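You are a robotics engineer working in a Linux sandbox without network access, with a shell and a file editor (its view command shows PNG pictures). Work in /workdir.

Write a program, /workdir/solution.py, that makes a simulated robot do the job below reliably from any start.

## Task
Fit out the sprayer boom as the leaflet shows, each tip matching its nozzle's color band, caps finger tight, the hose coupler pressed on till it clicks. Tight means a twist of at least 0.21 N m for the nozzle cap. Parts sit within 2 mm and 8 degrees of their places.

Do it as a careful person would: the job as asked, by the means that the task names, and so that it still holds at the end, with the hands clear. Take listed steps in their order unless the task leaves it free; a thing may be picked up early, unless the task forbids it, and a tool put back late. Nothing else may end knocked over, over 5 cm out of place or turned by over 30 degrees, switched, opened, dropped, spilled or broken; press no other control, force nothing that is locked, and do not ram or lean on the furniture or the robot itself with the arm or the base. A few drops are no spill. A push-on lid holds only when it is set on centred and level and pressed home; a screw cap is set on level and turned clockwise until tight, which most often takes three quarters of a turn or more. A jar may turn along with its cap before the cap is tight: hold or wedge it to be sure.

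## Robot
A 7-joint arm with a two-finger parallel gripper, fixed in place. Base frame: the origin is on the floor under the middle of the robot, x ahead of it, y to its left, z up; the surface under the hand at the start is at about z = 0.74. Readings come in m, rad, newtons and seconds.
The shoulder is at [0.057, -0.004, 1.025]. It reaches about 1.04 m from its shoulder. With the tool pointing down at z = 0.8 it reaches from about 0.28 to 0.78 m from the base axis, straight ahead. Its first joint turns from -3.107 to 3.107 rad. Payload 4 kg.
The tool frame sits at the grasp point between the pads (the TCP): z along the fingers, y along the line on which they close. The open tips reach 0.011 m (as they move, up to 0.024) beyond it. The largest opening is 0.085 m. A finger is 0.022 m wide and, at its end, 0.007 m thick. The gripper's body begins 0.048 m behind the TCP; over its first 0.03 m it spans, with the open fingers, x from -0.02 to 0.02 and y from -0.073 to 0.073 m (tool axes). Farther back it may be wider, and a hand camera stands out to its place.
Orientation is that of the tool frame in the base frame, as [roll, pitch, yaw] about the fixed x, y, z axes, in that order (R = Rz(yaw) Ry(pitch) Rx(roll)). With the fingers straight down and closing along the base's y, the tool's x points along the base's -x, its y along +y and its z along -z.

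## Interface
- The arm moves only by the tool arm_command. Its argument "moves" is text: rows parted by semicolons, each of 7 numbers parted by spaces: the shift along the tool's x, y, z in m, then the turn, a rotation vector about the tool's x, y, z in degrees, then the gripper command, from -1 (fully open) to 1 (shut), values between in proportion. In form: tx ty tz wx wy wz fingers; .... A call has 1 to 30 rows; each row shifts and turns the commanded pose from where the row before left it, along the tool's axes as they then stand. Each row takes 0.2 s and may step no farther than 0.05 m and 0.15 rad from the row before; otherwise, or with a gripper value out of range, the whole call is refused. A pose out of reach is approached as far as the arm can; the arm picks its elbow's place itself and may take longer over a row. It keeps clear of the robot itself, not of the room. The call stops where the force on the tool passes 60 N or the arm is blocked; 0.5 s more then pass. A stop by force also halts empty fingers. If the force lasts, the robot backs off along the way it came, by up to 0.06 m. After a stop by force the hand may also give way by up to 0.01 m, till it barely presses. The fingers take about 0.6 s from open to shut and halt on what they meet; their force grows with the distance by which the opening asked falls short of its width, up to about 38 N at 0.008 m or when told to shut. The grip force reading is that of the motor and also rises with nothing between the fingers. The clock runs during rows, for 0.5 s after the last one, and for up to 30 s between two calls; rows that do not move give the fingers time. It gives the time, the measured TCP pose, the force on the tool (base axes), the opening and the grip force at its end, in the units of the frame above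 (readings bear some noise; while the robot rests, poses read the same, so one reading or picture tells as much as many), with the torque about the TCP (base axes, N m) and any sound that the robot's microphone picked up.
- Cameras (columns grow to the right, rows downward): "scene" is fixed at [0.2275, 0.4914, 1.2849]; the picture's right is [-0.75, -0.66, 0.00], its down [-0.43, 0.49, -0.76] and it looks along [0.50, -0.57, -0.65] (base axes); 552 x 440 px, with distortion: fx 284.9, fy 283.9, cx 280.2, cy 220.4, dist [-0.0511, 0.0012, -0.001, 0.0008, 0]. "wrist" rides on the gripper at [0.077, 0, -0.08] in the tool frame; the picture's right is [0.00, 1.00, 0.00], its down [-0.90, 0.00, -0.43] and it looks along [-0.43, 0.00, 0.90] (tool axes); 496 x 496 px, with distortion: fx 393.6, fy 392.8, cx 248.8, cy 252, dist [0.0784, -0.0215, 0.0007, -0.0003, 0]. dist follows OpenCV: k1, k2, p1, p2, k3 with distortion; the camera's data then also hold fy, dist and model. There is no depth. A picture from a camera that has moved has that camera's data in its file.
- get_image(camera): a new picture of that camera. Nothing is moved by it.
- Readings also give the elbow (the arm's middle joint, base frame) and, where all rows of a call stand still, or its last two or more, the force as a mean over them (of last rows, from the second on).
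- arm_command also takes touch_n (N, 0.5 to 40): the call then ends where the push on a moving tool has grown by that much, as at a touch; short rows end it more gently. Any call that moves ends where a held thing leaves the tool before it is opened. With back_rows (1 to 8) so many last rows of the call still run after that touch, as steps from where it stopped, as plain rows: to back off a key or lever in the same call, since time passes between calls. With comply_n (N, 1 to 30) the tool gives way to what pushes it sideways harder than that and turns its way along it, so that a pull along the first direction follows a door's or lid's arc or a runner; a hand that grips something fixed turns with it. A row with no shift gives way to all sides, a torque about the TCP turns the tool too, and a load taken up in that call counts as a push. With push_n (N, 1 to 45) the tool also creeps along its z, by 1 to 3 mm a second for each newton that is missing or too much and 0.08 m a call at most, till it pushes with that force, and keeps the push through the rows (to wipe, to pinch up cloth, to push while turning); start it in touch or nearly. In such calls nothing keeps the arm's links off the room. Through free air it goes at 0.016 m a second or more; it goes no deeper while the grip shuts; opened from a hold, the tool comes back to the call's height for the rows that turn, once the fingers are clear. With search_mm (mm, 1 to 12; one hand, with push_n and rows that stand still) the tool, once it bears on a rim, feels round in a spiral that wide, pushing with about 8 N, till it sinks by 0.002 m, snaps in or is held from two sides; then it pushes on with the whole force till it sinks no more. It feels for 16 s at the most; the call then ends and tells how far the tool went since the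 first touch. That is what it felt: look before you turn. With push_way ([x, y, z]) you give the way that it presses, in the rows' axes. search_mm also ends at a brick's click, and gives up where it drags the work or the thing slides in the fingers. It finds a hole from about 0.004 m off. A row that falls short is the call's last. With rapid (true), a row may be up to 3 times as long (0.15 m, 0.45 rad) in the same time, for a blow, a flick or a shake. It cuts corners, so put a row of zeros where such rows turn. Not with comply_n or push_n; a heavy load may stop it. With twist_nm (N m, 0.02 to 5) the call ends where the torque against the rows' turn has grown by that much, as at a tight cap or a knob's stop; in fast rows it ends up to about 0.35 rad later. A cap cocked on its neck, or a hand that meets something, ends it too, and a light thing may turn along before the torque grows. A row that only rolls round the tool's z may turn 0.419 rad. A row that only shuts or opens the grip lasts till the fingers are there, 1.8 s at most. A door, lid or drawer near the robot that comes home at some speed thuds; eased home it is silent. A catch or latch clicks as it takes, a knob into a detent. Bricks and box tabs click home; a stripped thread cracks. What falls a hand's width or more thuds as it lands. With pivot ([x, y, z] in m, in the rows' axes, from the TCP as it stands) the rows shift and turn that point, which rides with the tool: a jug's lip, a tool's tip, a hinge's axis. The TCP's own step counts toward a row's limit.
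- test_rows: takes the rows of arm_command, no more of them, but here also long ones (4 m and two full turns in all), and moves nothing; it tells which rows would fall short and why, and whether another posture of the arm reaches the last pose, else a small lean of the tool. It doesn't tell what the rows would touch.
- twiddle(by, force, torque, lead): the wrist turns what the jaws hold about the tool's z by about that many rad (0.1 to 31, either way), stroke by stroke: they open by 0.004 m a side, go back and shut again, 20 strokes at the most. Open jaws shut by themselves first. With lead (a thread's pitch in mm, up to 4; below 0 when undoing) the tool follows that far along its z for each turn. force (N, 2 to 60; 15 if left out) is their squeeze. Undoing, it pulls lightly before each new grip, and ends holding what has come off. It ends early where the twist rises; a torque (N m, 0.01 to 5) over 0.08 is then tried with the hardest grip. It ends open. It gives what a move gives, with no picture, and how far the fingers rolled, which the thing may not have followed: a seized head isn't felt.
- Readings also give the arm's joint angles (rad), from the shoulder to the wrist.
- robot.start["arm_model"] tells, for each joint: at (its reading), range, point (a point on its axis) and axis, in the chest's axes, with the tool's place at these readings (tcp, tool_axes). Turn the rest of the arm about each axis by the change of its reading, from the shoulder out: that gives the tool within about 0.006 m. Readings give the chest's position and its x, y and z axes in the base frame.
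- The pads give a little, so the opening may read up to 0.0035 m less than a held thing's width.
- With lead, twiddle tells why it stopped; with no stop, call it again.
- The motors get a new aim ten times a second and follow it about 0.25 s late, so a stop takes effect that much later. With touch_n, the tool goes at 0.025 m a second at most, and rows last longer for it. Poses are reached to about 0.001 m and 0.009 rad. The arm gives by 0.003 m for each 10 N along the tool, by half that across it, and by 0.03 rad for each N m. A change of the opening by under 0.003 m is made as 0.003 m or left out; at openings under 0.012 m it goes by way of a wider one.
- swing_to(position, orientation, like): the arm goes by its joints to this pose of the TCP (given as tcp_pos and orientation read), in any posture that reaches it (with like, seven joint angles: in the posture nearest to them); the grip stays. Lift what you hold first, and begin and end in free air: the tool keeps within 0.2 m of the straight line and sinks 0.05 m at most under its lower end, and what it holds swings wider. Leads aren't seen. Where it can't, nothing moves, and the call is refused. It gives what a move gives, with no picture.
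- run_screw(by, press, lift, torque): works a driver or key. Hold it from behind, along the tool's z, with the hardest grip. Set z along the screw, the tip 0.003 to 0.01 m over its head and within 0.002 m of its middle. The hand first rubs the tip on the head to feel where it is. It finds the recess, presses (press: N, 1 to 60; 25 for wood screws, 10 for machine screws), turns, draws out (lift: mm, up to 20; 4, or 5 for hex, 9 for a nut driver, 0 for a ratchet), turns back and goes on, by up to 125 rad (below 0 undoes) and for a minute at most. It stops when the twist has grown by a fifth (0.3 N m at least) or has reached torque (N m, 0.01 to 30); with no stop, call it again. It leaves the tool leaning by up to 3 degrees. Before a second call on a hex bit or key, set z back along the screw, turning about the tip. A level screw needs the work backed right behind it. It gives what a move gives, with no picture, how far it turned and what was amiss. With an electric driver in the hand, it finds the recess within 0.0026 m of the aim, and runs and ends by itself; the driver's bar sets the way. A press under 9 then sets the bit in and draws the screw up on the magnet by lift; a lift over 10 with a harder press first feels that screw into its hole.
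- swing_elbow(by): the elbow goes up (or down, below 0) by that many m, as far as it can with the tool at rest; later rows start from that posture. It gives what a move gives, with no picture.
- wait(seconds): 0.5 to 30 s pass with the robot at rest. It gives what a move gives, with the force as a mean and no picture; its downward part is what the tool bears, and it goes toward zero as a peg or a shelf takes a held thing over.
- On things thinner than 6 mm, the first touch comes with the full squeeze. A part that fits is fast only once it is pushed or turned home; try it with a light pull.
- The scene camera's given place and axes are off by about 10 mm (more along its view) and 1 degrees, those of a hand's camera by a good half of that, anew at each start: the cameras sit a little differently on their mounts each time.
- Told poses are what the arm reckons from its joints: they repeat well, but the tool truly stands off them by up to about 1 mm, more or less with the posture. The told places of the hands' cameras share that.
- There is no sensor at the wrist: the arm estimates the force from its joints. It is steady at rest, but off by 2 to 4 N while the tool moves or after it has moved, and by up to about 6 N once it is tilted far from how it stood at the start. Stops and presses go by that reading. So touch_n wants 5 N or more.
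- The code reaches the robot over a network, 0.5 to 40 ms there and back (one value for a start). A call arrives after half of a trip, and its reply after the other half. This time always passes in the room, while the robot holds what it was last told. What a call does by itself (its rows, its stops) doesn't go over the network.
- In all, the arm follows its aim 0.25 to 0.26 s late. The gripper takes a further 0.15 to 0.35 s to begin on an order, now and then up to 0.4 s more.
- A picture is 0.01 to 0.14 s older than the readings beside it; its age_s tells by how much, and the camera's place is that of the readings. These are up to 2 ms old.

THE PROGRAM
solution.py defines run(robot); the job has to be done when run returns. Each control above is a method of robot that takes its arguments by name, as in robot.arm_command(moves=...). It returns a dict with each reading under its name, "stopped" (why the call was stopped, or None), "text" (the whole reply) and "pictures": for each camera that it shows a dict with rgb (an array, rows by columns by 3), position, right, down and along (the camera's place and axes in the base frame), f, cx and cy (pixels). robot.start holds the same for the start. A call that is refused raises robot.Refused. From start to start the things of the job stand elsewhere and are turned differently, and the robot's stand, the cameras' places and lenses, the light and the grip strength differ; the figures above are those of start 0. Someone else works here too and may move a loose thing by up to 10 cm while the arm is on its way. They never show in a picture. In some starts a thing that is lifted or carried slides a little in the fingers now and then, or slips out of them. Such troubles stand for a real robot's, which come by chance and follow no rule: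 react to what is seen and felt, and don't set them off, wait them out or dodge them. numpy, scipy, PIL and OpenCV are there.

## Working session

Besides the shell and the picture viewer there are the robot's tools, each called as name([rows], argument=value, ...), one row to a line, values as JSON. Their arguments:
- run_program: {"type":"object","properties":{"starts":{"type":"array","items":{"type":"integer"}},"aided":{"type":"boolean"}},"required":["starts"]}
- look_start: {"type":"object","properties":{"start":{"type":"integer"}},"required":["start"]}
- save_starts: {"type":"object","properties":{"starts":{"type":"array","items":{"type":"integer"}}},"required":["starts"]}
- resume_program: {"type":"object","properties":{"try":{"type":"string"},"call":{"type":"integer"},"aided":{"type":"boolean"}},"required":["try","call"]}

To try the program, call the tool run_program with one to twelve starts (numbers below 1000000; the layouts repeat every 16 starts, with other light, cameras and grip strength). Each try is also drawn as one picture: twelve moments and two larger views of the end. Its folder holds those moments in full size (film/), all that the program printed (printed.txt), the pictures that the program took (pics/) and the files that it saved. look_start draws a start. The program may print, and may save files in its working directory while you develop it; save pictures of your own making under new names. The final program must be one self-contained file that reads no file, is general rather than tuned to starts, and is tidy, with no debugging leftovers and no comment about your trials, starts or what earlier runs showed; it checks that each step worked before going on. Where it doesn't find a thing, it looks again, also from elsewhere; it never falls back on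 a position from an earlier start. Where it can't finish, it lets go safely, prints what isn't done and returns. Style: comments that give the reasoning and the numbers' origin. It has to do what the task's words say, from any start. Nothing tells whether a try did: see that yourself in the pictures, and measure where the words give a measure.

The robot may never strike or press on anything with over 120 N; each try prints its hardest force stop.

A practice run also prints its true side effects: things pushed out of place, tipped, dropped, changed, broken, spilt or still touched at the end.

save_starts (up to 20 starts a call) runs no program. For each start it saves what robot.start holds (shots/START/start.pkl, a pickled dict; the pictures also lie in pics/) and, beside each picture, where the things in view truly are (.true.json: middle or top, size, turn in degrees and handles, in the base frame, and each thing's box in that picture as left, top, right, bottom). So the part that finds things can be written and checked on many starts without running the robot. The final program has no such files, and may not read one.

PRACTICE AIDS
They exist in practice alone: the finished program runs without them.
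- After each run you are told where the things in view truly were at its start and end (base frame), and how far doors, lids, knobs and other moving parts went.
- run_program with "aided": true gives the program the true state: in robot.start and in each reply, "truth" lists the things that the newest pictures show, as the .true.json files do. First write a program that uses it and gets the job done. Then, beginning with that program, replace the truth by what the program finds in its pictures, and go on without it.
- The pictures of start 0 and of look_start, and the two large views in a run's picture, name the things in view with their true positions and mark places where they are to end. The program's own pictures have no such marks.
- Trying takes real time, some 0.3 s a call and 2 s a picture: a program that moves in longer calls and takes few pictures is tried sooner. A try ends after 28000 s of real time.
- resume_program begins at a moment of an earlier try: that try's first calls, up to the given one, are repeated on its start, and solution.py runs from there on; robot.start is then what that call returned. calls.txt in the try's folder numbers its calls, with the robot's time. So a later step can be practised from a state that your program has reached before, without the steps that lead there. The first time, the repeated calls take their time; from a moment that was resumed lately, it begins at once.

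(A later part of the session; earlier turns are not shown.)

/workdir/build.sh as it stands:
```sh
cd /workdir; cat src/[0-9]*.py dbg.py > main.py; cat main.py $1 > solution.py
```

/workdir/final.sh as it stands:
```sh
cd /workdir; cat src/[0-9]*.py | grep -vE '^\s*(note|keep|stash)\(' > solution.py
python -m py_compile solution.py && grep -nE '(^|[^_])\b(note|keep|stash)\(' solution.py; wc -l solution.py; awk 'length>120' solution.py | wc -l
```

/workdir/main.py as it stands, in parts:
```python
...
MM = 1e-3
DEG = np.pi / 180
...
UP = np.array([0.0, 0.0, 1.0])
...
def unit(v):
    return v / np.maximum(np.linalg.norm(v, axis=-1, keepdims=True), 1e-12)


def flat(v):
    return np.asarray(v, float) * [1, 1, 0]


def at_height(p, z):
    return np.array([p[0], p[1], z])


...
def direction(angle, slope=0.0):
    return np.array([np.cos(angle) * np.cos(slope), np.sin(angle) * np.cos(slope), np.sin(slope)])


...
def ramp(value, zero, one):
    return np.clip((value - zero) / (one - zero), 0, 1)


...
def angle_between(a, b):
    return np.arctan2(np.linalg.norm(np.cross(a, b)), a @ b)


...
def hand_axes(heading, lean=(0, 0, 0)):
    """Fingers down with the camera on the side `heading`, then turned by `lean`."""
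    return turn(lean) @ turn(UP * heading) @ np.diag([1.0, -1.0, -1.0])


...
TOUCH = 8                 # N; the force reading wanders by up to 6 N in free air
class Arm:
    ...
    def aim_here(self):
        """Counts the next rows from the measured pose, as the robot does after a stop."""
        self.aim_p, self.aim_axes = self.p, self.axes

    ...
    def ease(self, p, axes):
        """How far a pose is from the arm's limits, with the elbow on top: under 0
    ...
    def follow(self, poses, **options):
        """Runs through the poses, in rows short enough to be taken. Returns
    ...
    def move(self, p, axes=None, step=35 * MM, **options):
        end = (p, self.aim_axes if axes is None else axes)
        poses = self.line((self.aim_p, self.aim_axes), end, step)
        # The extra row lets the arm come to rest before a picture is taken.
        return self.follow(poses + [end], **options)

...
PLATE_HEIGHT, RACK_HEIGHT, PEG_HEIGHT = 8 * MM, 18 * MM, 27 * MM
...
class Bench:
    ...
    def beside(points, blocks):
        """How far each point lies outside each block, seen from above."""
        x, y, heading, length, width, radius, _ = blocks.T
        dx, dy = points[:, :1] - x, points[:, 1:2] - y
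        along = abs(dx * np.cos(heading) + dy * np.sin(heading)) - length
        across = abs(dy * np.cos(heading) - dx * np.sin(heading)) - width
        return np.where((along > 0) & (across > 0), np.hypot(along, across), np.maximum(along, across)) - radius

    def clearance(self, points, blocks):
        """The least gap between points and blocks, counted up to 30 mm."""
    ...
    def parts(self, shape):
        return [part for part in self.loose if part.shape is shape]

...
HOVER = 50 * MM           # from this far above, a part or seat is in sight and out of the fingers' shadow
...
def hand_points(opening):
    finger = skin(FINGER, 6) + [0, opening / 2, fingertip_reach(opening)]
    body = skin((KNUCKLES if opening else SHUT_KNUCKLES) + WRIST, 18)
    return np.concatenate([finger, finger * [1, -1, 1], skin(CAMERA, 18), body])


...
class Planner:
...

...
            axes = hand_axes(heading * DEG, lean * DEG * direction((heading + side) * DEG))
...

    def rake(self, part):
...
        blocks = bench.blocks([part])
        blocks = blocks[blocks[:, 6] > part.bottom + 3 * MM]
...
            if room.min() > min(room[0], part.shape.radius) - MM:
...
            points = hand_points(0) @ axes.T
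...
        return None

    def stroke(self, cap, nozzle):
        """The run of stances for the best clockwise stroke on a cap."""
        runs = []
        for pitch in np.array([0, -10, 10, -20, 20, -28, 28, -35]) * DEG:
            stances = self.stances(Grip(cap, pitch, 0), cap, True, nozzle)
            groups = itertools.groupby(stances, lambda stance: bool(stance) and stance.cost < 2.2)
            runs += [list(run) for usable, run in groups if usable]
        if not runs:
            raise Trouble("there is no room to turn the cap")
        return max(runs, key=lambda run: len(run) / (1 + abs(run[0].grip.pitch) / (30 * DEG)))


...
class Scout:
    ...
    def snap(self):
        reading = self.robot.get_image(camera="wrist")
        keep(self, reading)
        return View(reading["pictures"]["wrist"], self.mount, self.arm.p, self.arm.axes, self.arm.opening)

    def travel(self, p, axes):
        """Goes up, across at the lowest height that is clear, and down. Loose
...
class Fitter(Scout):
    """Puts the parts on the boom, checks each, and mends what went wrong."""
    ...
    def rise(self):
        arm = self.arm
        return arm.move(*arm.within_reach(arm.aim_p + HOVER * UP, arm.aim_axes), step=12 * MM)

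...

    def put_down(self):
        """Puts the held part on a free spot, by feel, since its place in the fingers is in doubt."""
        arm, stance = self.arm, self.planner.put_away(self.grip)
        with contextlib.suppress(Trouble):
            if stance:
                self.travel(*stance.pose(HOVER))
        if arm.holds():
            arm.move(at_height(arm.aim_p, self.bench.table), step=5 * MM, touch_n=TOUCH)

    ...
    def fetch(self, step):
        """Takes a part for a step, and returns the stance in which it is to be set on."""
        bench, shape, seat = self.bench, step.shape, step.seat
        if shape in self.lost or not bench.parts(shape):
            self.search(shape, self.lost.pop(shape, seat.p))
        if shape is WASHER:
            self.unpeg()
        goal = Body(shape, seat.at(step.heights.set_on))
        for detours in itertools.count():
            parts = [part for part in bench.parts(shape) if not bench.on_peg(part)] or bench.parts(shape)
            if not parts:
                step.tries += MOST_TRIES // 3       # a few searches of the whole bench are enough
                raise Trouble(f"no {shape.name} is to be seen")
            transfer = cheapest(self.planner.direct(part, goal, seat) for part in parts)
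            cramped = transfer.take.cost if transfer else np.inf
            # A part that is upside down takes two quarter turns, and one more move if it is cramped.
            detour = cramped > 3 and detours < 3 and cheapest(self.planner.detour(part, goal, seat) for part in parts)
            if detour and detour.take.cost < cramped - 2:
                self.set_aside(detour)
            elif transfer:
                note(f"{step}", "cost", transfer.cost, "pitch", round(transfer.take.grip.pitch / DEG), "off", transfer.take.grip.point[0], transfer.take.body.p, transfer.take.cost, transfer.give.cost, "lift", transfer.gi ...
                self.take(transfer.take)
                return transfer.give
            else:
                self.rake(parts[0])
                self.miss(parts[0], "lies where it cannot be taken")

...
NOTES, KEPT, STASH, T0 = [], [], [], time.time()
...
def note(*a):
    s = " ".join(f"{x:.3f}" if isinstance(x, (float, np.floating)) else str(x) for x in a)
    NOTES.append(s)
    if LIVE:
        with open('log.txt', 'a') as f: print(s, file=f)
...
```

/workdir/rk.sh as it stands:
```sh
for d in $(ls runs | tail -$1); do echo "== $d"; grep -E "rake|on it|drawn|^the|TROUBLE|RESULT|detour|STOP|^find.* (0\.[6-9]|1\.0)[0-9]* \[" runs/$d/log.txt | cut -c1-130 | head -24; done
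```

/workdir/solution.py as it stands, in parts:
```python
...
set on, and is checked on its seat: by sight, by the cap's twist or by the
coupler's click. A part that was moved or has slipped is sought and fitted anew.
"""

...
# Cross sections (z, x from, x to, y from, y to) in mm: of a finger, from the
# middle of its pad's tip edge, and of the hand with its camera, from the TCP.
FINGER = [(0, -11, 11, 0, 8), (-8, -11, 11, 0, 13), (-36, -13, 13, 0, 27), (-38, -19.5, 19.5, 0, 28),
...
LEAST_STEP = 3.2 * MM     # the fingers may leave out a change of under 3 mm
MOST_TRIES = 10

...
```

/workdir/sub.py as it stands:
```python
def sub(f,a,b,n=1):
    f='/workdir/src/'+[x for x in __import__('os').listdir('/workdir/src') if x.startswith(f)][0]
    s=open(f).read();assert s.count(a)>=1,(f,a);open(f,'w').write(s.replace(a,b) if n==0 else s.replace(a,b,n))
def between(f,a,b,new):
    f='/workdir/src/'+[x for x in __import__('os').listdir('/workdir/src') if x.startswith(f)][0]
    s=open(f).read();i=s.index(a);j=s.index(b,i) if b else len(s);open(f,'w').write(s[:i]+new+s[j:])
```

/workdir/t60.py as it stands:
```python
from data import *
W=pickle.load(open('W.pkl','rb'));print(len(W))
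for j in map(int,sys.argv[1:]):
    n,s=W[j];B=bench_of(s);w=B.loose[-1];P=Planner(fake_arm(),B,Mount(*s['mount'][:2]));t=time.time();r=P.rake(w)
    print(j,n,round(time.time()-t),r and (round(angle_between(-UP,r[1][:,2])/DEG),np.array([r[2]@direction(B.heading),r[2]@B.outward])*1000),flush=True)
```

run_program(starts=[834,839], aided=true)

```text
start 834: the program ran to its end; ended at 308 s after 138 calls; force stops 0; side effects: none; picture: runs/087_start834/film.png
truly, at the start (base frame, m): nozzle strainer middle [0.478, 0.26, 0.756], turned -36.0 degrees; sealing washer middle [0.611, 0.322, 0.769], turned -107.0 degrees; red spray tip middle [0.52, -0.082, 0.748], turned -172.0 degrees; nozzle strainer middle [0.557, 0.162, 0.756], turned -33.0 degrees; sealing washer middle [0.599, 0.284, 0.769], turned -107.0 degrees; yellow spray tip middle [0.61, -0.038, 0.748], turned -82.0 degrees; nozzle strainer middle [0.493, 0.329, 0.756], turned -11.0 degrees; sealing washer middle [0.587, 0.246, 0.769], turned -107.0 degrees; blue spray tip middle [0.553, -0.133, 0.748], turned -134.0 degrees; nozzle cap middle [0.488, -0.181, 0.748], turned -136.0 degrees; nozzle cap middle [0.484, 0.114, 0.748], turned 13.0 degrees; nozzle cap middle [0.693, -0.207, 0.748], turned 24.0 degrees; hose coupler middle [0.641, 0.108, 0.755], turned 66.0 degrees; bump knob middle [0.51, -0.47, 0.751], turned -90.0 degrees; wound spool middle [0.6, -0.55, 0.765], turned -90.0 degrees
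truly, at the end (base frame, m): nozzle strainer middle [0.478, 0.26, 0.756], turned -36.0 degrees; nozzle strainer middle [0.557, 0.162, 0.756], turned -33.0 degrees; sealing washer middle [0.599, 0.284, 0.769], turned -107.0 degrees; nozzle strainer middle [0.493, 0.329, 0.756], turned -11.0 degrees; sealing washer middle [0.587, 0.246, 0.769], turned -107.0 degrees

start 839: the program ran to its end; ended at 301 s after 140 calls; force stops 0; side effects: none; picture: runs/087_start839/film.png
truly, at the start (base frame, m): nozzle strainer middle [0.6, 0.328, 0.756], turned -162.0 degrees; sealing washer middle [0.511, 0.223, 0.769], turned -72.0 degrees; red spray tip middle [0.544, -0.158, 0.748], turned -126.0 degrees; nozzle strainer middle [0.716, 0.445, 0.756], turned -129.0 degrees; yellow spray tip middle [0.51, -0.03, 0.748], turned 10.0 degrees; nozzle strainer middle [0.599, 0.431, 0.756], turned 176.0 degrees; blue spray tip middle [0.506, 0.011, 0.748], turned -99.0 degrees; nozzle cap middle [0.607, 0.093, 0.748], turned 122.0 degrees; nozzle cap middle [0.551, 0.016, 0.748], turned -10.0 degrees; nozzle cap middle [0.594, -0.073, 0.748], turned 75.0 degrees; hose coupler middle [0.49, -0.084, 0.755], turned 98.0 degrees; nozzle rack middle [0.505, 0.242, 0.756], turned -72.0 degrees
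truly, at the end (base frame, m): nozzle strainer middle [0.6, 0.328, 0.756], turned -162.0 degrees; red spray tip middle [0.544, -0.158, 0.748], turned -126.0 degrees; nozzle strainer middle [0.716, 0.445, 0.756], turned -129.0 degrees; yellow spray tip middle [0.51, -0.03, 0.748], turned 10.0 degrees; nozzle strainer middle [0.599, 0.431, 0.756], turned 176.0 degrees; blue spray tip middle [0.506, 0.011, 0.748], turned -99.0 degrees; nozzle cap middle [0.607, 0.093, 0.748], turned 122.0 degrees; nozzle cap middle [0.551, 0.016, 0.748], turned -10.0 degrees; nozzle cap middle [0.594, -0.073, 0.748], turned 75.0 degrees; hose coupler middle [0.49, -0.084, 0.755], turned 98.0 degrees
```

```bash
cd /workdir; paste <(grep -E "^DR|STOP" runs/087_start834/log.txt | cut -c1-60) <(grep -E "^DR|STOP" runs/087_start839/log.txt | cut -c1-60)
```

```text
DR 0 0 0 2.500 f 2 2 dz 0.9 14	DR 0 0 0 2.500 f 4 -0 dz 0.9 11
DR 0 0 0 0.500 f 6 -1 dz 2.6 13	DR 0 0 0 0.500 f 6 0 dz 2.6 -17
DR 35 45 0 1 f 0 -1 dz 0.7 11	DR 35 45 0 1 f 3 -1 dz 0.1 12
DR 35 45 0 -1 f 4 5 dz 2.6 22	DR 35 45 0 -1 f 3 2 dz 1.7 28
DR 35 45 90 -1 f 7 0 dz 2.3 7	DR 35 45 90 -1 f 4 -2 dz 1.7 8
DR 35 45 180 -1 f 6 1 dz 2.6 11	DR 35 45 180 -1 f 6 1 dz 1.4 20
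DR 20 45 0 0 f 3 -1 dz 2.1 14	DR 20 45 0 0 f 4 1 dz 2.0 12
DR 35 15 0 0 f 2 -0 dz 1.0 11	DR 35 15 0 0 f 0 1 dz 0.8 22
DR 35 75 0 0 f 8 -1 dz 2.5 17	DR 35 75 0 0 f 1 0 dz 2.1 16
DR 50 45 0 0 f 3 0 dz 1.1 13	DR 50 45 0 0 f 2 -1 dz 0.0 11
DR 25 0 0 1.500 f 0 -1 dz 0.4 2	DR 25 0 0 1.500 f -0 -1 dz 0.3 6
DR 25 0 90 1.500 f 1 -1 dz 0.5 6	DR 25 0 90 1.500 f 3 2 dz 0.3 16
DR 25 90 0 1.500 f 4 0 dz 1.9 11	DR 25 90 0 1.500 f 4 0 dz 1.6 16
```

```bash
cd /workdir && python - <<'E'
from sub import *
between('60','    def sweep(self, part','    def stroke(self','''    def hooks(self, spot):
        """Ways to set one corner of the shut fingertips on a spot: cost, the tool's axes and that corner."""
        for lean, heading, side in itertools.product((20, 35, 50), range(0, 360, 20), range(15, 360, 30)):
            axes = hand_axes(heading * DEG, lean * DEG * direction((heading + side) * DEG))
            corner = axes @ hand_points(0)[(hand_points(0) @ axes[2]).argmin()]
            is_fingertip = np.linalg.norm(corner) < 30 * MM
            if is_fingertip and self.arm.ease(spot - corner + HOVER * UP, axes) > 0:
                yield abs(lean - 35) / 30 + abs(side % 90 - 45) / 60, axes, corner

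    def rake(self, part):
        """For a part that the pads cannot get round: a pose with a fingertip on
        it and a shift that draws it to a roomier place, or None."""
        bench, options = self.bench, []
        blocks = bench.blocks([part])
        blocks = blocks[blocks[:, 6] > part.bottom + 3 * MM]
        hooks = list(self.hooks(part.middle))
        for angle, length in itertools.product(range(0, 360, 15), (20 * MM, 45 * MM)):
            way = direction(angle * DEG)
            path = part.middle + np.outer(np.linspace(0, length, 6), way)
            room = bench.beside(path, blocks).min(axis=1)
            if room.min() > min(room[0], part.shape.radius) - MM:
                # The corner bites best in the middle of the part, with the hand leaning the way it draws.
                options += [(cost + 3 * edge + unit(flat(axes[:, 2])) @ way - (room[-1] + length / 4) / (10 * MM),
                             path + edge * part.shape.radius * way - corner, axes)
                            for cost, axes, corner in hooks for edge in (0, 0.7)]
        for _, stops, axes in sorted(options, key=lambda option: option[0]):
            points = hand_points(0) @ axes.T
            if all(bench.clearance(p + points, blocks) > 0 and self.arm.ease(p, axes) > 0 for p in stops):
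                return stops[0], axes, stops[-1] - stops[0]
        return None

''')
between('70','    def shove(self, part):','    def put_down','''    def rake(self, part):
        """Draws a cramped part toward the open with a fingertip, if there is room for one."""
        arm, stroke = self.arm, self.planner.rake(part)
        if stroke:
            p, axes, shift = stroke
            note(" rake", p - part.middle, shift, angle_between(-UP, axes[:, 2]) / DEG)
            arm.width = 0
            self.travel(p + HOVER * UP, axes)
            arm.move(p, step=2 * MM, touch_n=TOUCH)
            note("  on it", (arm.p - p) / MM, arm.force)
            way = [(arm.aim_p + shift * ramp(row, 3, 26), axes) for row in range(28)]
            arm.follow(way, push_n=TOUCH, push_way=(-UP @ axes).tolist())
            note("  drawn", (arm.p - p - shift) / MM, arm.force)
            arm.aim_here()
            self.rise()

''')
sub('70','self.shove(parts[0])','self.rake(parts[0])')
E
sed -i 's/s.tries < 5/s.tries < 3/' mkres.py; python mkres.py 74 49 59 57 >/dev/null; sh build.sh exp_res.py; sed -i 's/P.shove/P.rake/' t60.py;  OMP_NUM_THREADS=1 timeout 300 python t60.py 74 13 49 59 65 57
```

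```text
76
74 080_start822 0 (50, array([-38.96, -22.51]))
13 027_start10 1 (35, array([ 43.47, -11.63]))
49 062_start713 3 (35, array([ 10.04, -17.3 ]))
59 062_start720 0 (35, array([-45.  ,  -0.08]))
65 066_start1012 3 None
57 062_start719 0 (35, array([-38.99,  22.46]))
```

resume_program(try="080_start822", call=345)

```text
start 822: the program ran to its end; ended at 1052 s after 76 calls; force stops 0; side effects: none; picture: runs/088_start822/film.png
truly, at the start (base frame, m): nozzle strainer middle [0.556, 0.541, 0.756], turned -102.0 degrees; sealing washer middle [0.522, 0.34, 0.769], turned -82.0 degrees; red spray tip middle [0.501, 0.111, 0.748], turned -137.0 degrees; nozzle strainer middle [0.404, 0.277, 0.756], turned 123.0 degrees; sealing washer middle [0.528, 0.301, 0.769], turned -82.0 degrees; yellow spray tip middle [0.398, 0.073, 0.748], turned 98.0 degrees; nozzle strainer middle [0.449, 0.257, 0.756], turned 102.0 degrees; sealing washer middle [0.533, 0.261, 0.769], turned -82.0 degrees; blue spray tip middle [0.447, 0.078, 0.748], turned 65.0 degrees; nozzle cap middle [0.594, -0.116, 0.748], turned -117.0 degrees; nozzle cap middle [0.416, -0.007, 0.748], turned 25.0 degrees; nozzle cap middle [0.463, 0.175, 0.748], turned -114.0 degrees; hose coupler middle [0.491, -0.086, 0.755], turned 43.0 degrees; nozzle rack middle [0.52, 0.36, 0.756], turned -82.0 degrees
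truly, at the end (base frame, m): nozzle strainer middle [0.64, 0.2, 0.806], turned -121.0 degrees; red spray tip middle [0.64, 0.39, 0.834], turned -130.0 degrees; sealing washer middle [0.528, 0.301, 0.769], turned -82.0 degrees; yellow spray tip middle [0.398, 0.073, 0.748], turned 98.0 degrees; sealing washer middle [0.684, -0.044, 0.742], turned 49.0 degrees; blue spray tip middle [0.447, 0.078, 0.748], turned 65.0 degrees; nozzle cap middle [0.581, -0.129, 0.748], turned -117.0 degrees; nozzle cap middle [0.416, -0.007, 0.748], turned 25.0 degrees; nozzle cap middle [0.64, 0.39, 0.824], turned -173.0 degrees; hose coupler middle [0.491, -0.086, 0.755], turned 43.0 degrees
```

```bash
cd /workdir; sh rk.sh 1
```

```text
== 088_start822
 rake [-0.0095 -0.0109  0.0236] [-0.0225 -0.039   0.    ] 50.000
  on it [ 0.0418 -0.273   1.4353] [0.2 0.4 3.7]
  drawn [  2.2418   2.5981 -10.4647] [3.7 5.4 8.5]
TROUBLE the washer lies where it cannot be taken
find washer [ 0.6759 -0.0442  0.7462] 0.710 [ 0.1209 -0.9879  0.0966]
find washer [ 0.6739 -0.0432  0.7462] 0.651 [-0.1488  0.9834 -0.1036]
find washer [ 0.6739 -0.0432  0.7462] 0.973 [-0.0117 -0.6635  0.7481]
find washer [ 0.6764 -0.0435  0.7462] 0.627 [-0.2761  0.9582  0.0751]
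find washer [ 0.6764 -0.0435  0.7462] 0.946 [ 0.008  -0.6876  0.726 ]
 rake [-0.0095 -0.0109  0.0236] [-0.0225 -0.039   0.    ] 50.000
  on it [ 0.3434 -0.5707  0.2051] [ 1.8 -1.4  3.3]
  drawn [  1.9434   2.0005 -10.3949] [2.3 4.  8.1]
TROUBLE the washer lies where it cannot be taken
find washer [ 0.6747 -0.0453  0.7462] 0.686 [0. 0. 1.]
find washer [ 0.6757 -0.0443  0.7462] 0.865 [-0.0524 -0.629   0.7756]
find washer [ 0.6764 -0.0435  0.7462] 0.967 [-0.0226 -0.6618  0.7493]
 rake [-0.0127 -0.007   0.0236] [-0.0225 -0.039   0.    ] 50.000
  on it [-0.1409 -0.5298  1.08  ] [-0.4  1.4  4.2]
  drawn [  1.0591   2.0413 -10.12  ] [2.4 2.7 8.8]
TROUBLE the washer lies where it cannot be taken
RESULT 0
```

```bash
cd /workdir && python - <<'E'
from sub import *
between('60','    def rake(self, part','    def stroke(self','''    def rake(self, part):
        """For a part that the pads cannot get round: a pose with a fingertip on
        the floor there and a shift that draws the part to a roomier place, or None."""
        bench, radius, options = self.bench, part.shape.radius, []
        blocks = bench.blocks([part])
        blocks = blocks[blocks[:, 6] > part.bottom + 3 * MM]
        tall = blocks[blocks[:, 6] > bench.table + PLATE_HEIGHT + MM]       # the fingertip may slide off the plate
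        hooks = list(self.hooks(part.middle))
        for angle, length in itertools.product(range(0, 360, 15), (20 * MM, 45 * MM)):
            way = direction(angle * DEG)
            room = bench.beside(part.middle + np.outer(np.linspace(0, length, 6), way), blocks).min(axis=1)
            if room.min() > min(room[0], radius) - MM:
                # The corner bites best from behind the part, with the hand leaning the way that it draws.
                options += [(cost + start / radius + unit(flat(axes[:, 2])) @ way - (room[-1] + length / 4) / (10 * MM),
                             np.outer([max(start, 0), *np.linspace(start, length, 7)], way) - corner, axes)
                            for cost, axes, corner in hooks for start in (-1.3 * radius, 0, 0.7 * radius)]
        for _, stops, axes in sorted(options, key=lambda option: option[0]):
            points, path = hand_points(0) @ axes.T, at_height(part.middle, part.bottom) + stops[1:]
            if bench.clearance(part.middle + stops[0] + points, blocks) > 0 and all(
                    bench.clearance(p + points, tall) > 0 and self.arm.ease(p, axes) > 0 for p in path):
                return path[0], axes, path[-1] - path[0]
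        return None

''')
E
sh build.sh exp_res.py;  OMP_NUM_THREADS=1 timeout 300 python t60.py 74 13 49 59 65 57
```

```text
76
74 080_start822 1 (50, array([-38.96, -22.51]))
13 027_start10 1 (35, array([ 54.27, -14.52]))
49 062_start713 5 (35, array([  3.65, -13.5 ]))
59 062_start720 1 (35, array([-38.98,  -0.07]))
65 066_start1012 5 None
57 062_start719 1 (35, array([-38.99,  22.46]))
```

resume_program(try="080_start822", call=345)

```text
start 822: the program ran to its end; ended at 981 s after 56 calls; force stops 0; side effects: none; picture: runs/089_start822/film.png
truly, at the start (base frame, m): nozzle strainer middle [0.556, 0.541, 0.756], turned -102.0 degrees; sealing washer middle [0.522, 0.34, 0.769], turned -82.0 degrees; red spray tip middle [0.501, 0.111, 0.748], turned -137.0 degrees; nozzle strainer middle [0.404, 0.277, 0.756], turned 123.0 degrees; sealing washer middle [0.528, 0.301, 0.769], turned -82.0 degrees; yellow spray tip middle [0.398, 0.073, 0.748], turned 98.0 degrees; nozzle strainer middle [0.449, 0.257, 0.756], turned 102.0 degrees; sealing washer middle [0.533, 0.261, 0.769], turned -82.0 degrees; blue spray tip middle [0.447, 0.078, 0.748], turned 65.0 degrees; nozzle cap middle [0.594, -0.116, 0.748], turned -117.0 degrees; nozzle cap middle [0.416, -0.007, 0.748], turned 25.0 degrees; nozzle cap middle [0.463, 0.175, 0.748], turned -114.0 degrees; hose coupler middle [0.491, -0.086, 0.755], turned 43.0 degrees; nozzle rack middle [0.52, 0.36, 0.756], turned -82.0 degrees
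truly, at the end (base frame, m): nozzle strainer middle [0.64, 0.2, 0.806], turned -121.0 degrees; red spray tip middle [0.64, 0.39, 0.834], turned -130.0 degrees; sealing washer middle [0.528, 0.301, 0.769], turned -82.0 degrees; yellow spray tip middle [0.398, 0.073, 0.748], turned 98.0 degrees; blue spray tip middle [0.447, 0.078, 0.748], turned 65.0 degrees; nozzle cap middle [0.594, -0.116, 0.748], turned -117.0 degrees; nozzle cap middle [0.416, -0.007, 0.748], turned 25.0 degrees; nozzle cap middle [0.64, 0.39, 0.824], turned -173.0 degrees; hose coupler middle [0.491, -0.086, 0.755], turned 43.0 degrees
```

resume_program(try="062_start719", call=619)

```text
start 719: the program ran to its end; ended at 1927 s after 82 calls; force stops 1, the hardest at 60 N; side effects: none; picture: runs/090_start719/film.png
truly, at the start (base frame, m): nozzle strainer middle [0.604, -0.024, 0.756], turned 31.0 degrees; sealing washer middle [0.554, 0.325, 0.769], turned -93.0 degrees; red spray tip middle [0.49, -0.098, 0.748], turned 53.0 degrees; nozzle strainer middle [0.451, 0.367, 0.756], turned 53.0 degrees; yellow spray tip middle [0.566, 0.069, 0.748], turned -85.0 degrees; nozzle strainer middle [0.561, 0.184, 0.756], turned 69.0 degrees; blue spray tip middle [0.604, 0.029, 0.748], turned -42.0 degrees; nozzle cap middle [0.598, 0.12, 0.748], turned -66.0 degrees; nozzle cap middle [0.468, 0.258, 0.748], turned -16.0 degrees; nozzle cap middle [0.489, 0.047, 0.748], turned -125.0 degrees; hose coupler middle [0.621, -0.147, 0.755], turned -23.0 degrees; bump knob middle [0.51, -0.42, 0.751], turned -90.0 degrees
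truly, at the end (base frame, m): sealing washer middle [0.55, 0.326, 0.769], turned -113.0 degrees; red spray tip middle [0.69, 0.34, 0.834], turned -26.0 degrees; nozzle cap middle [0.598, 0.12, 0.748], turned -66.0 degrees; nozzle cap middle [0.69, 0.34, 0.824], turned -107.0 degrees; nozzle cap middle [0.563, 0.304, 0.766], turned -68.0 degrees
```

```bash
cd /workdir; sed -i 's/0\\.\[6-9\]/0\\.9/' rk.sh; sh rk.sh 2
```

```text
== 089_start822
 rake [-0.0095 -0.0109  0.0162] [-0.0225 -0.039   0.    ] 50.000
  STOP stopped in row 26: the force on the tool changed by as much as was asked; the commanded pose now lies on the row's line, as
  on it [ 0.3418 -0.173   8.8984] [0.7 0.9 2.7]
  drawn [ 2.2418  3.1981 -3.1016] [3.7 5.4 8.4]
TROUBLE the washer lies where it cannot be taken
find washer [ 0.6729 -0.0479  0.7462] 0.971 [0. 0. 1.]
 rake [-0.0095 -0.0109  0.0217] [-0.0225 -0.039   0.    ] 50.000
  on it [-0.1487 -0.424   0.5984] [ 1.1 -0.2  1. ]
  drawn [ 2.6513  4.6471 -0.1016] [4.1 6.5 8.3]
TROUBLE the washer lies where it cannot be taken
find washer [ 0.6558 -0.0801  0.7462] 0.977 [0. 0. 1.]
find washer [ 0.6556 -0.0804  0.7462] 0.971 [0. 0. 1.]
the washer on the blue nozzle cost 2.256 pitch 5 off -0.005 [ 0.6544 -0.0813  0.7402] 1.209 0.469 lift 1.226 slope 90
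TROUBLE the washer is not between the pads
RESULT 0
== 090_start719
 rake [ 0.004  -0.0091  0.0239] [ 0.0225 -0.039   0.    ] 35.000
  on it [ 0.5788 -0.2313  0.7703] [0.9 2.8 0.2]
  STOP stopped in row 15: the force on the tool passed its limit at 60 N (the readings are from after the stop); the commanded pos
  drawn [-13.1212  30.5398   3.3703] [1.3 3.5 0. ]
TROUBLE the washer lies where it cannot be taken
find washer [ 0.7444 -0.0518  0.7465] 0.994 [0. 0. 1.]
find washer [ 0.744  -0.052   0.7465] 0.976 [0. 0. 1.]
the washer on the blue nozzle cost 7.667 pitch -5 off -0.005 [ 0.7432 -0.0531  0.7405] 6.651 0.438 lift 1.313 slope 90
  STOP stopped in row 7: the held thing left the tool; the commanded pose is now the measured one  stops so far: 1, the hardest at
TROUBLE the washer did not go onto its seat
TROUBLE nudged
TROUBLE the washer is not on its seat
PRINT Trying again, since the washer is not on its seat.
RESULT 0
```

```bash
cd /workdir && grep -A7 "^the washer" runs/089_start822/log.txt | cut -c1-160;  grep -A9 "^the washer" runs/090_start719/log.txt | sed -E 's/the commanded pose.*measured one.*\[( ?0\.[0-9]+ +-?0\.[0-9]+ +0\.[0-9]+)\]/ \1/' | cut -c1-200; grep -A6 "off -0.007" runs/080_start823/log.txt | head -8 | cut -c1-160
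```

```text
the washer on the blue nozzle cost 2.256 pitch 5 off -0.005 [ 0.6544 -0.0813  0.7402] 1.209 0.469 lift 1.226 slope 90
  relocate 12 washer 1.000 [0.2393 0.1516 0.    ]
   settle 2 [-0.1926  0.0278 -0.3933]
  opening 9.200 0.300 [0.2667 0.0763 0.9593]
TROUBLE the washer is not between the pads
PRINT Trying again, since the washer is not between the pads.
RESULT 0
the washer on the blue nozzle cost 7.667 pitch -5 off -0.005 [ 0.7432 -0.0531  0.7405] 6.651 0.438 lift 1.313 slope 90
  relocate 6 washer 1.000 [-0.2102  0.1375  0.    ]
   settle 3 [-0.2118 -0.0247  0.5873]
  opening 12.700 20.900 [-0.2522  0.1391  0.6068]
  held 1.000 [-0.3178  0.0206  0.    ]
  relocate 7 blue nozzle 0.902 [ 0.1983 -0.1879  0.    ]
  STOP stopped in row 7: the held thing left the tool;   0.6938 -0.0398  0.8777 [ 0.3  0.6 -0.6] [-0.398, 1.0, -0.833, 1.063, 0.724, 1.264, -0.4]
  set False [-0.3079  0.1276 22.6153] [ 0.3  0.6 -0.6]
TROUBLE the washer did not go onto its seat
PRINT Trying again, since the washer did not go onto its seat.
the washer on the blue nozzle cost 2.000 pitch 0 off -0.007 [ 0.7143 -0.0995  0.7391] 0.909 0.267 lift 0.800 slope 90
  relocate 68 washer 0.964 [0.1762 0.2189 0.    ]
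   settle 4 [ 0.0387  0.2793 -0.5255]
  opening 12.400 22.500 [-0.1404  0.5528  0.3246]
  held 0.595 [ 0.1094 -0.0648  0.    ]
  relocate 69 blue nozzle 0.833 [0.447  0.0184 0.    ]
   settle 12 [0.0118 0.1017 0.0548]
```

```bash
cd /workdir; sed -n '619,628p' runs/090_start719/calls.txt | tr '\n' '|'; head -9 runs/090_start719/calls.txt | tr '\n' '|'; grep -m1 STOP runs/090_start719/log.txt | rev | cut -c1-130 | rev; cat exp_res.py > exp_res2.py; cat >> exp_res2.py <<'E'

def fetch(F, step):
    arm = F.arm; part = F.bench.loose[-1]; p, axes, shift = F.planner.rake(part)
    arm.width = 0; F.travel(p + HOVER * UP, axes); arm.move(p, step=2 * MM, touch_n=TOUCH); p0 = arm.aim_p
    for k in range(8):
        ok = arm.follow([(arm.aim_p + shift * r / 24, axes) for r in (1, 2, 3)], push_n=TOUCH, push_way=(-UP @ axes).tolist(), touch_n=20); arm.aim_here(); F.snap()
        note("RESULT", ok, ((arm.p - p) / MM).round(1), arm.force, [(t["centre"], t["tilt"]) for t in KEPT[-1]["truth"] if "washer" in t["name"] and t["centre"][2] < .76])
    raise SystemExit
Fitter.fetch = fetch
_run = run
def run(robot):
    with contextlib.suppress(SystemExit): _run(robot)
E
sh build.sh exp_res2.py
```

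```text
619 1699.3 s arm_command|620 1699.3 s get_image|621 1735.8 s arm_command|622 1741.6 s arm_command|623 1745.1 s arm_command|624 1746.8 s arm_command|625 1747.7 s arm_command|626 1749.4 s arm_command|627 1754.9 s arm_command|628 1754.9 s get_image|1 1.1 s arm_command|2 1.1 s get_image|3 10.7 s swing_to|4 15.4 s arm_command|5 15.4 s get_image|6 17.7 s arm_command|7 17.7 s get_image|8 20.1 s arm_command|9 20.1 s get_image|bash: rev: command not found
bash: rev: command not found
```

resume_program(try="062_start719", call=619, aided=true)

```text
start 719: the program ran to its end; ended at 1721 s after 19 calls; force stops 0; side effects: none; picture: runs/091_start719/film.png
truly, at the start (base frame, m): nozzle strainer middle [0.604, -0.024, 0.756], turned 31.0 degrees; sealing washer middle [0.554, 0.325, 0.769], turned -93.0 degrees; red spray tip middle [0.49, -0.098, 0.748], turned 53.0 degrees; nozzle strainer middle [0.451, 0.367, 0.756], turned 53.0 degrees; yellow spray tip middle [0.566, 0.069, 0.748], turned -85.0 degrees; nozzle strainer middle [0.561, 0.184, 0.756], turned 69.0 degrees; blue spray tip middle [0.604, 0.029, 0.748], turned -42.0 degrees; nozzle cap middle [0.598, 0.12, 0.748], turned -66.0 degrees; nozzle cap middle [0.468, 0.258, 0.748], turned -16.0 degrees; nozzle cap middle [0.489, 0.047, 0.748], turned -125.0 degrees; hose coupler middle [0.621, -0.147, 0.755], turned -23.0 degrees; bump knob middle [0.51, -0.42, 0.751], turned -90.0 degrees
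truly, at the end (base frame, m): sealing washer middle [0.55, 0.326, 0.769], turned -113.0 degrees; red spray tip middle [0.69, 0.34, 0.834], turned -26.0 degrees; nozzle cap middle [0.598, 0.12, 0.748], turned -66.0 degrees; nozzle cap middle [0.69, 0.34, 0.824], turned -107.0 degrees; nozzle cap middle [0.563, 0.304, 0.766], turned -68.0 degrees; hose coupler middle [0.621, -0.147, 0.755], turned -23.0 degrees; leaflet middle [0.887, 0.149, 0.873], turned -90.0 degrees; head cover middle [0.73, -0.48, 0.753], turned -90.0 degrees; bump knob middle [0.51, -0.42, 0.751], turned -90.0 degrees; wound spool middle [0.6, -0.5, 0.765], turned -90.0 degrees
```

```bash
cd /workdir; sh rk.sh 1
```

```text
== 091_start719
RESULT True [ 1.6 -1.3  0.1] [-3.9  5.1  7.4] []
RESULT True [ 5.1 -5.6  0.3] [-2.1  5.3  8.4] []
RESULT True [  9.8 -10.8   0.7] [1.5 5.8 6.6] []
RESULT True [ 12.6 -13.3   0.8] [-0.5  8.   7.1] []
RESULT True [ 14.9 -23.5  -2.3] [-0.5  1.5  3.3] []
RESULT True [ 16.3 -24.6  -2.5] [-4.4  4.6  9. ] []
RESULT True [ 19.2 -29.   -2.6] [-2.4  7.2  8.9] []
RESULT True [ 22.4 -34.   -2.4] [-3.3  6.9  8. ] []
```

```bash
cd /workdir && python - <<'E'
from sub import *
sub('70','''            way = [(arm.aim_p + shift * ramp(row, 3, 26), axes) for row in range(28)]
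            arm.follow(way, push_n=TOUCH, push_way=(-UP @ axes).tolist())
''','''            # The first rows stand still, for the push to build up.
            way = [(arm.aim_p + shift * ramp(row, 3, 26), axes) for row in range(28)]
            arm.follow(way, push_n=TOUCH, push_way=(-UP @ axes).tolist(), touch_n=20)
''')
sub('70','MOST_TRIES = 10','MOST_TRIES = 12')
sub('10','''coupler's click. A part that was moved or has slipped is sought and fitted anew.
''','''coupler's click. A part that was moved or has slipped is sought, raked into the
open or stood up if need be, and fitted anew.
''')
sub('60','''# middle of its pad's tip edge, and of the hand with its camera, from the TCP.''','''# middle of its pad's tip edge, and of the rest of the hand, from the TCP.''')
E
sh final.sh; python -m pyflakes solution.py 2>&1 | head; cp -r src src_old6; cp solution.py cand_092.py
```

```text
1932 solution.py
0
python3.13: No module named pyflakes
```

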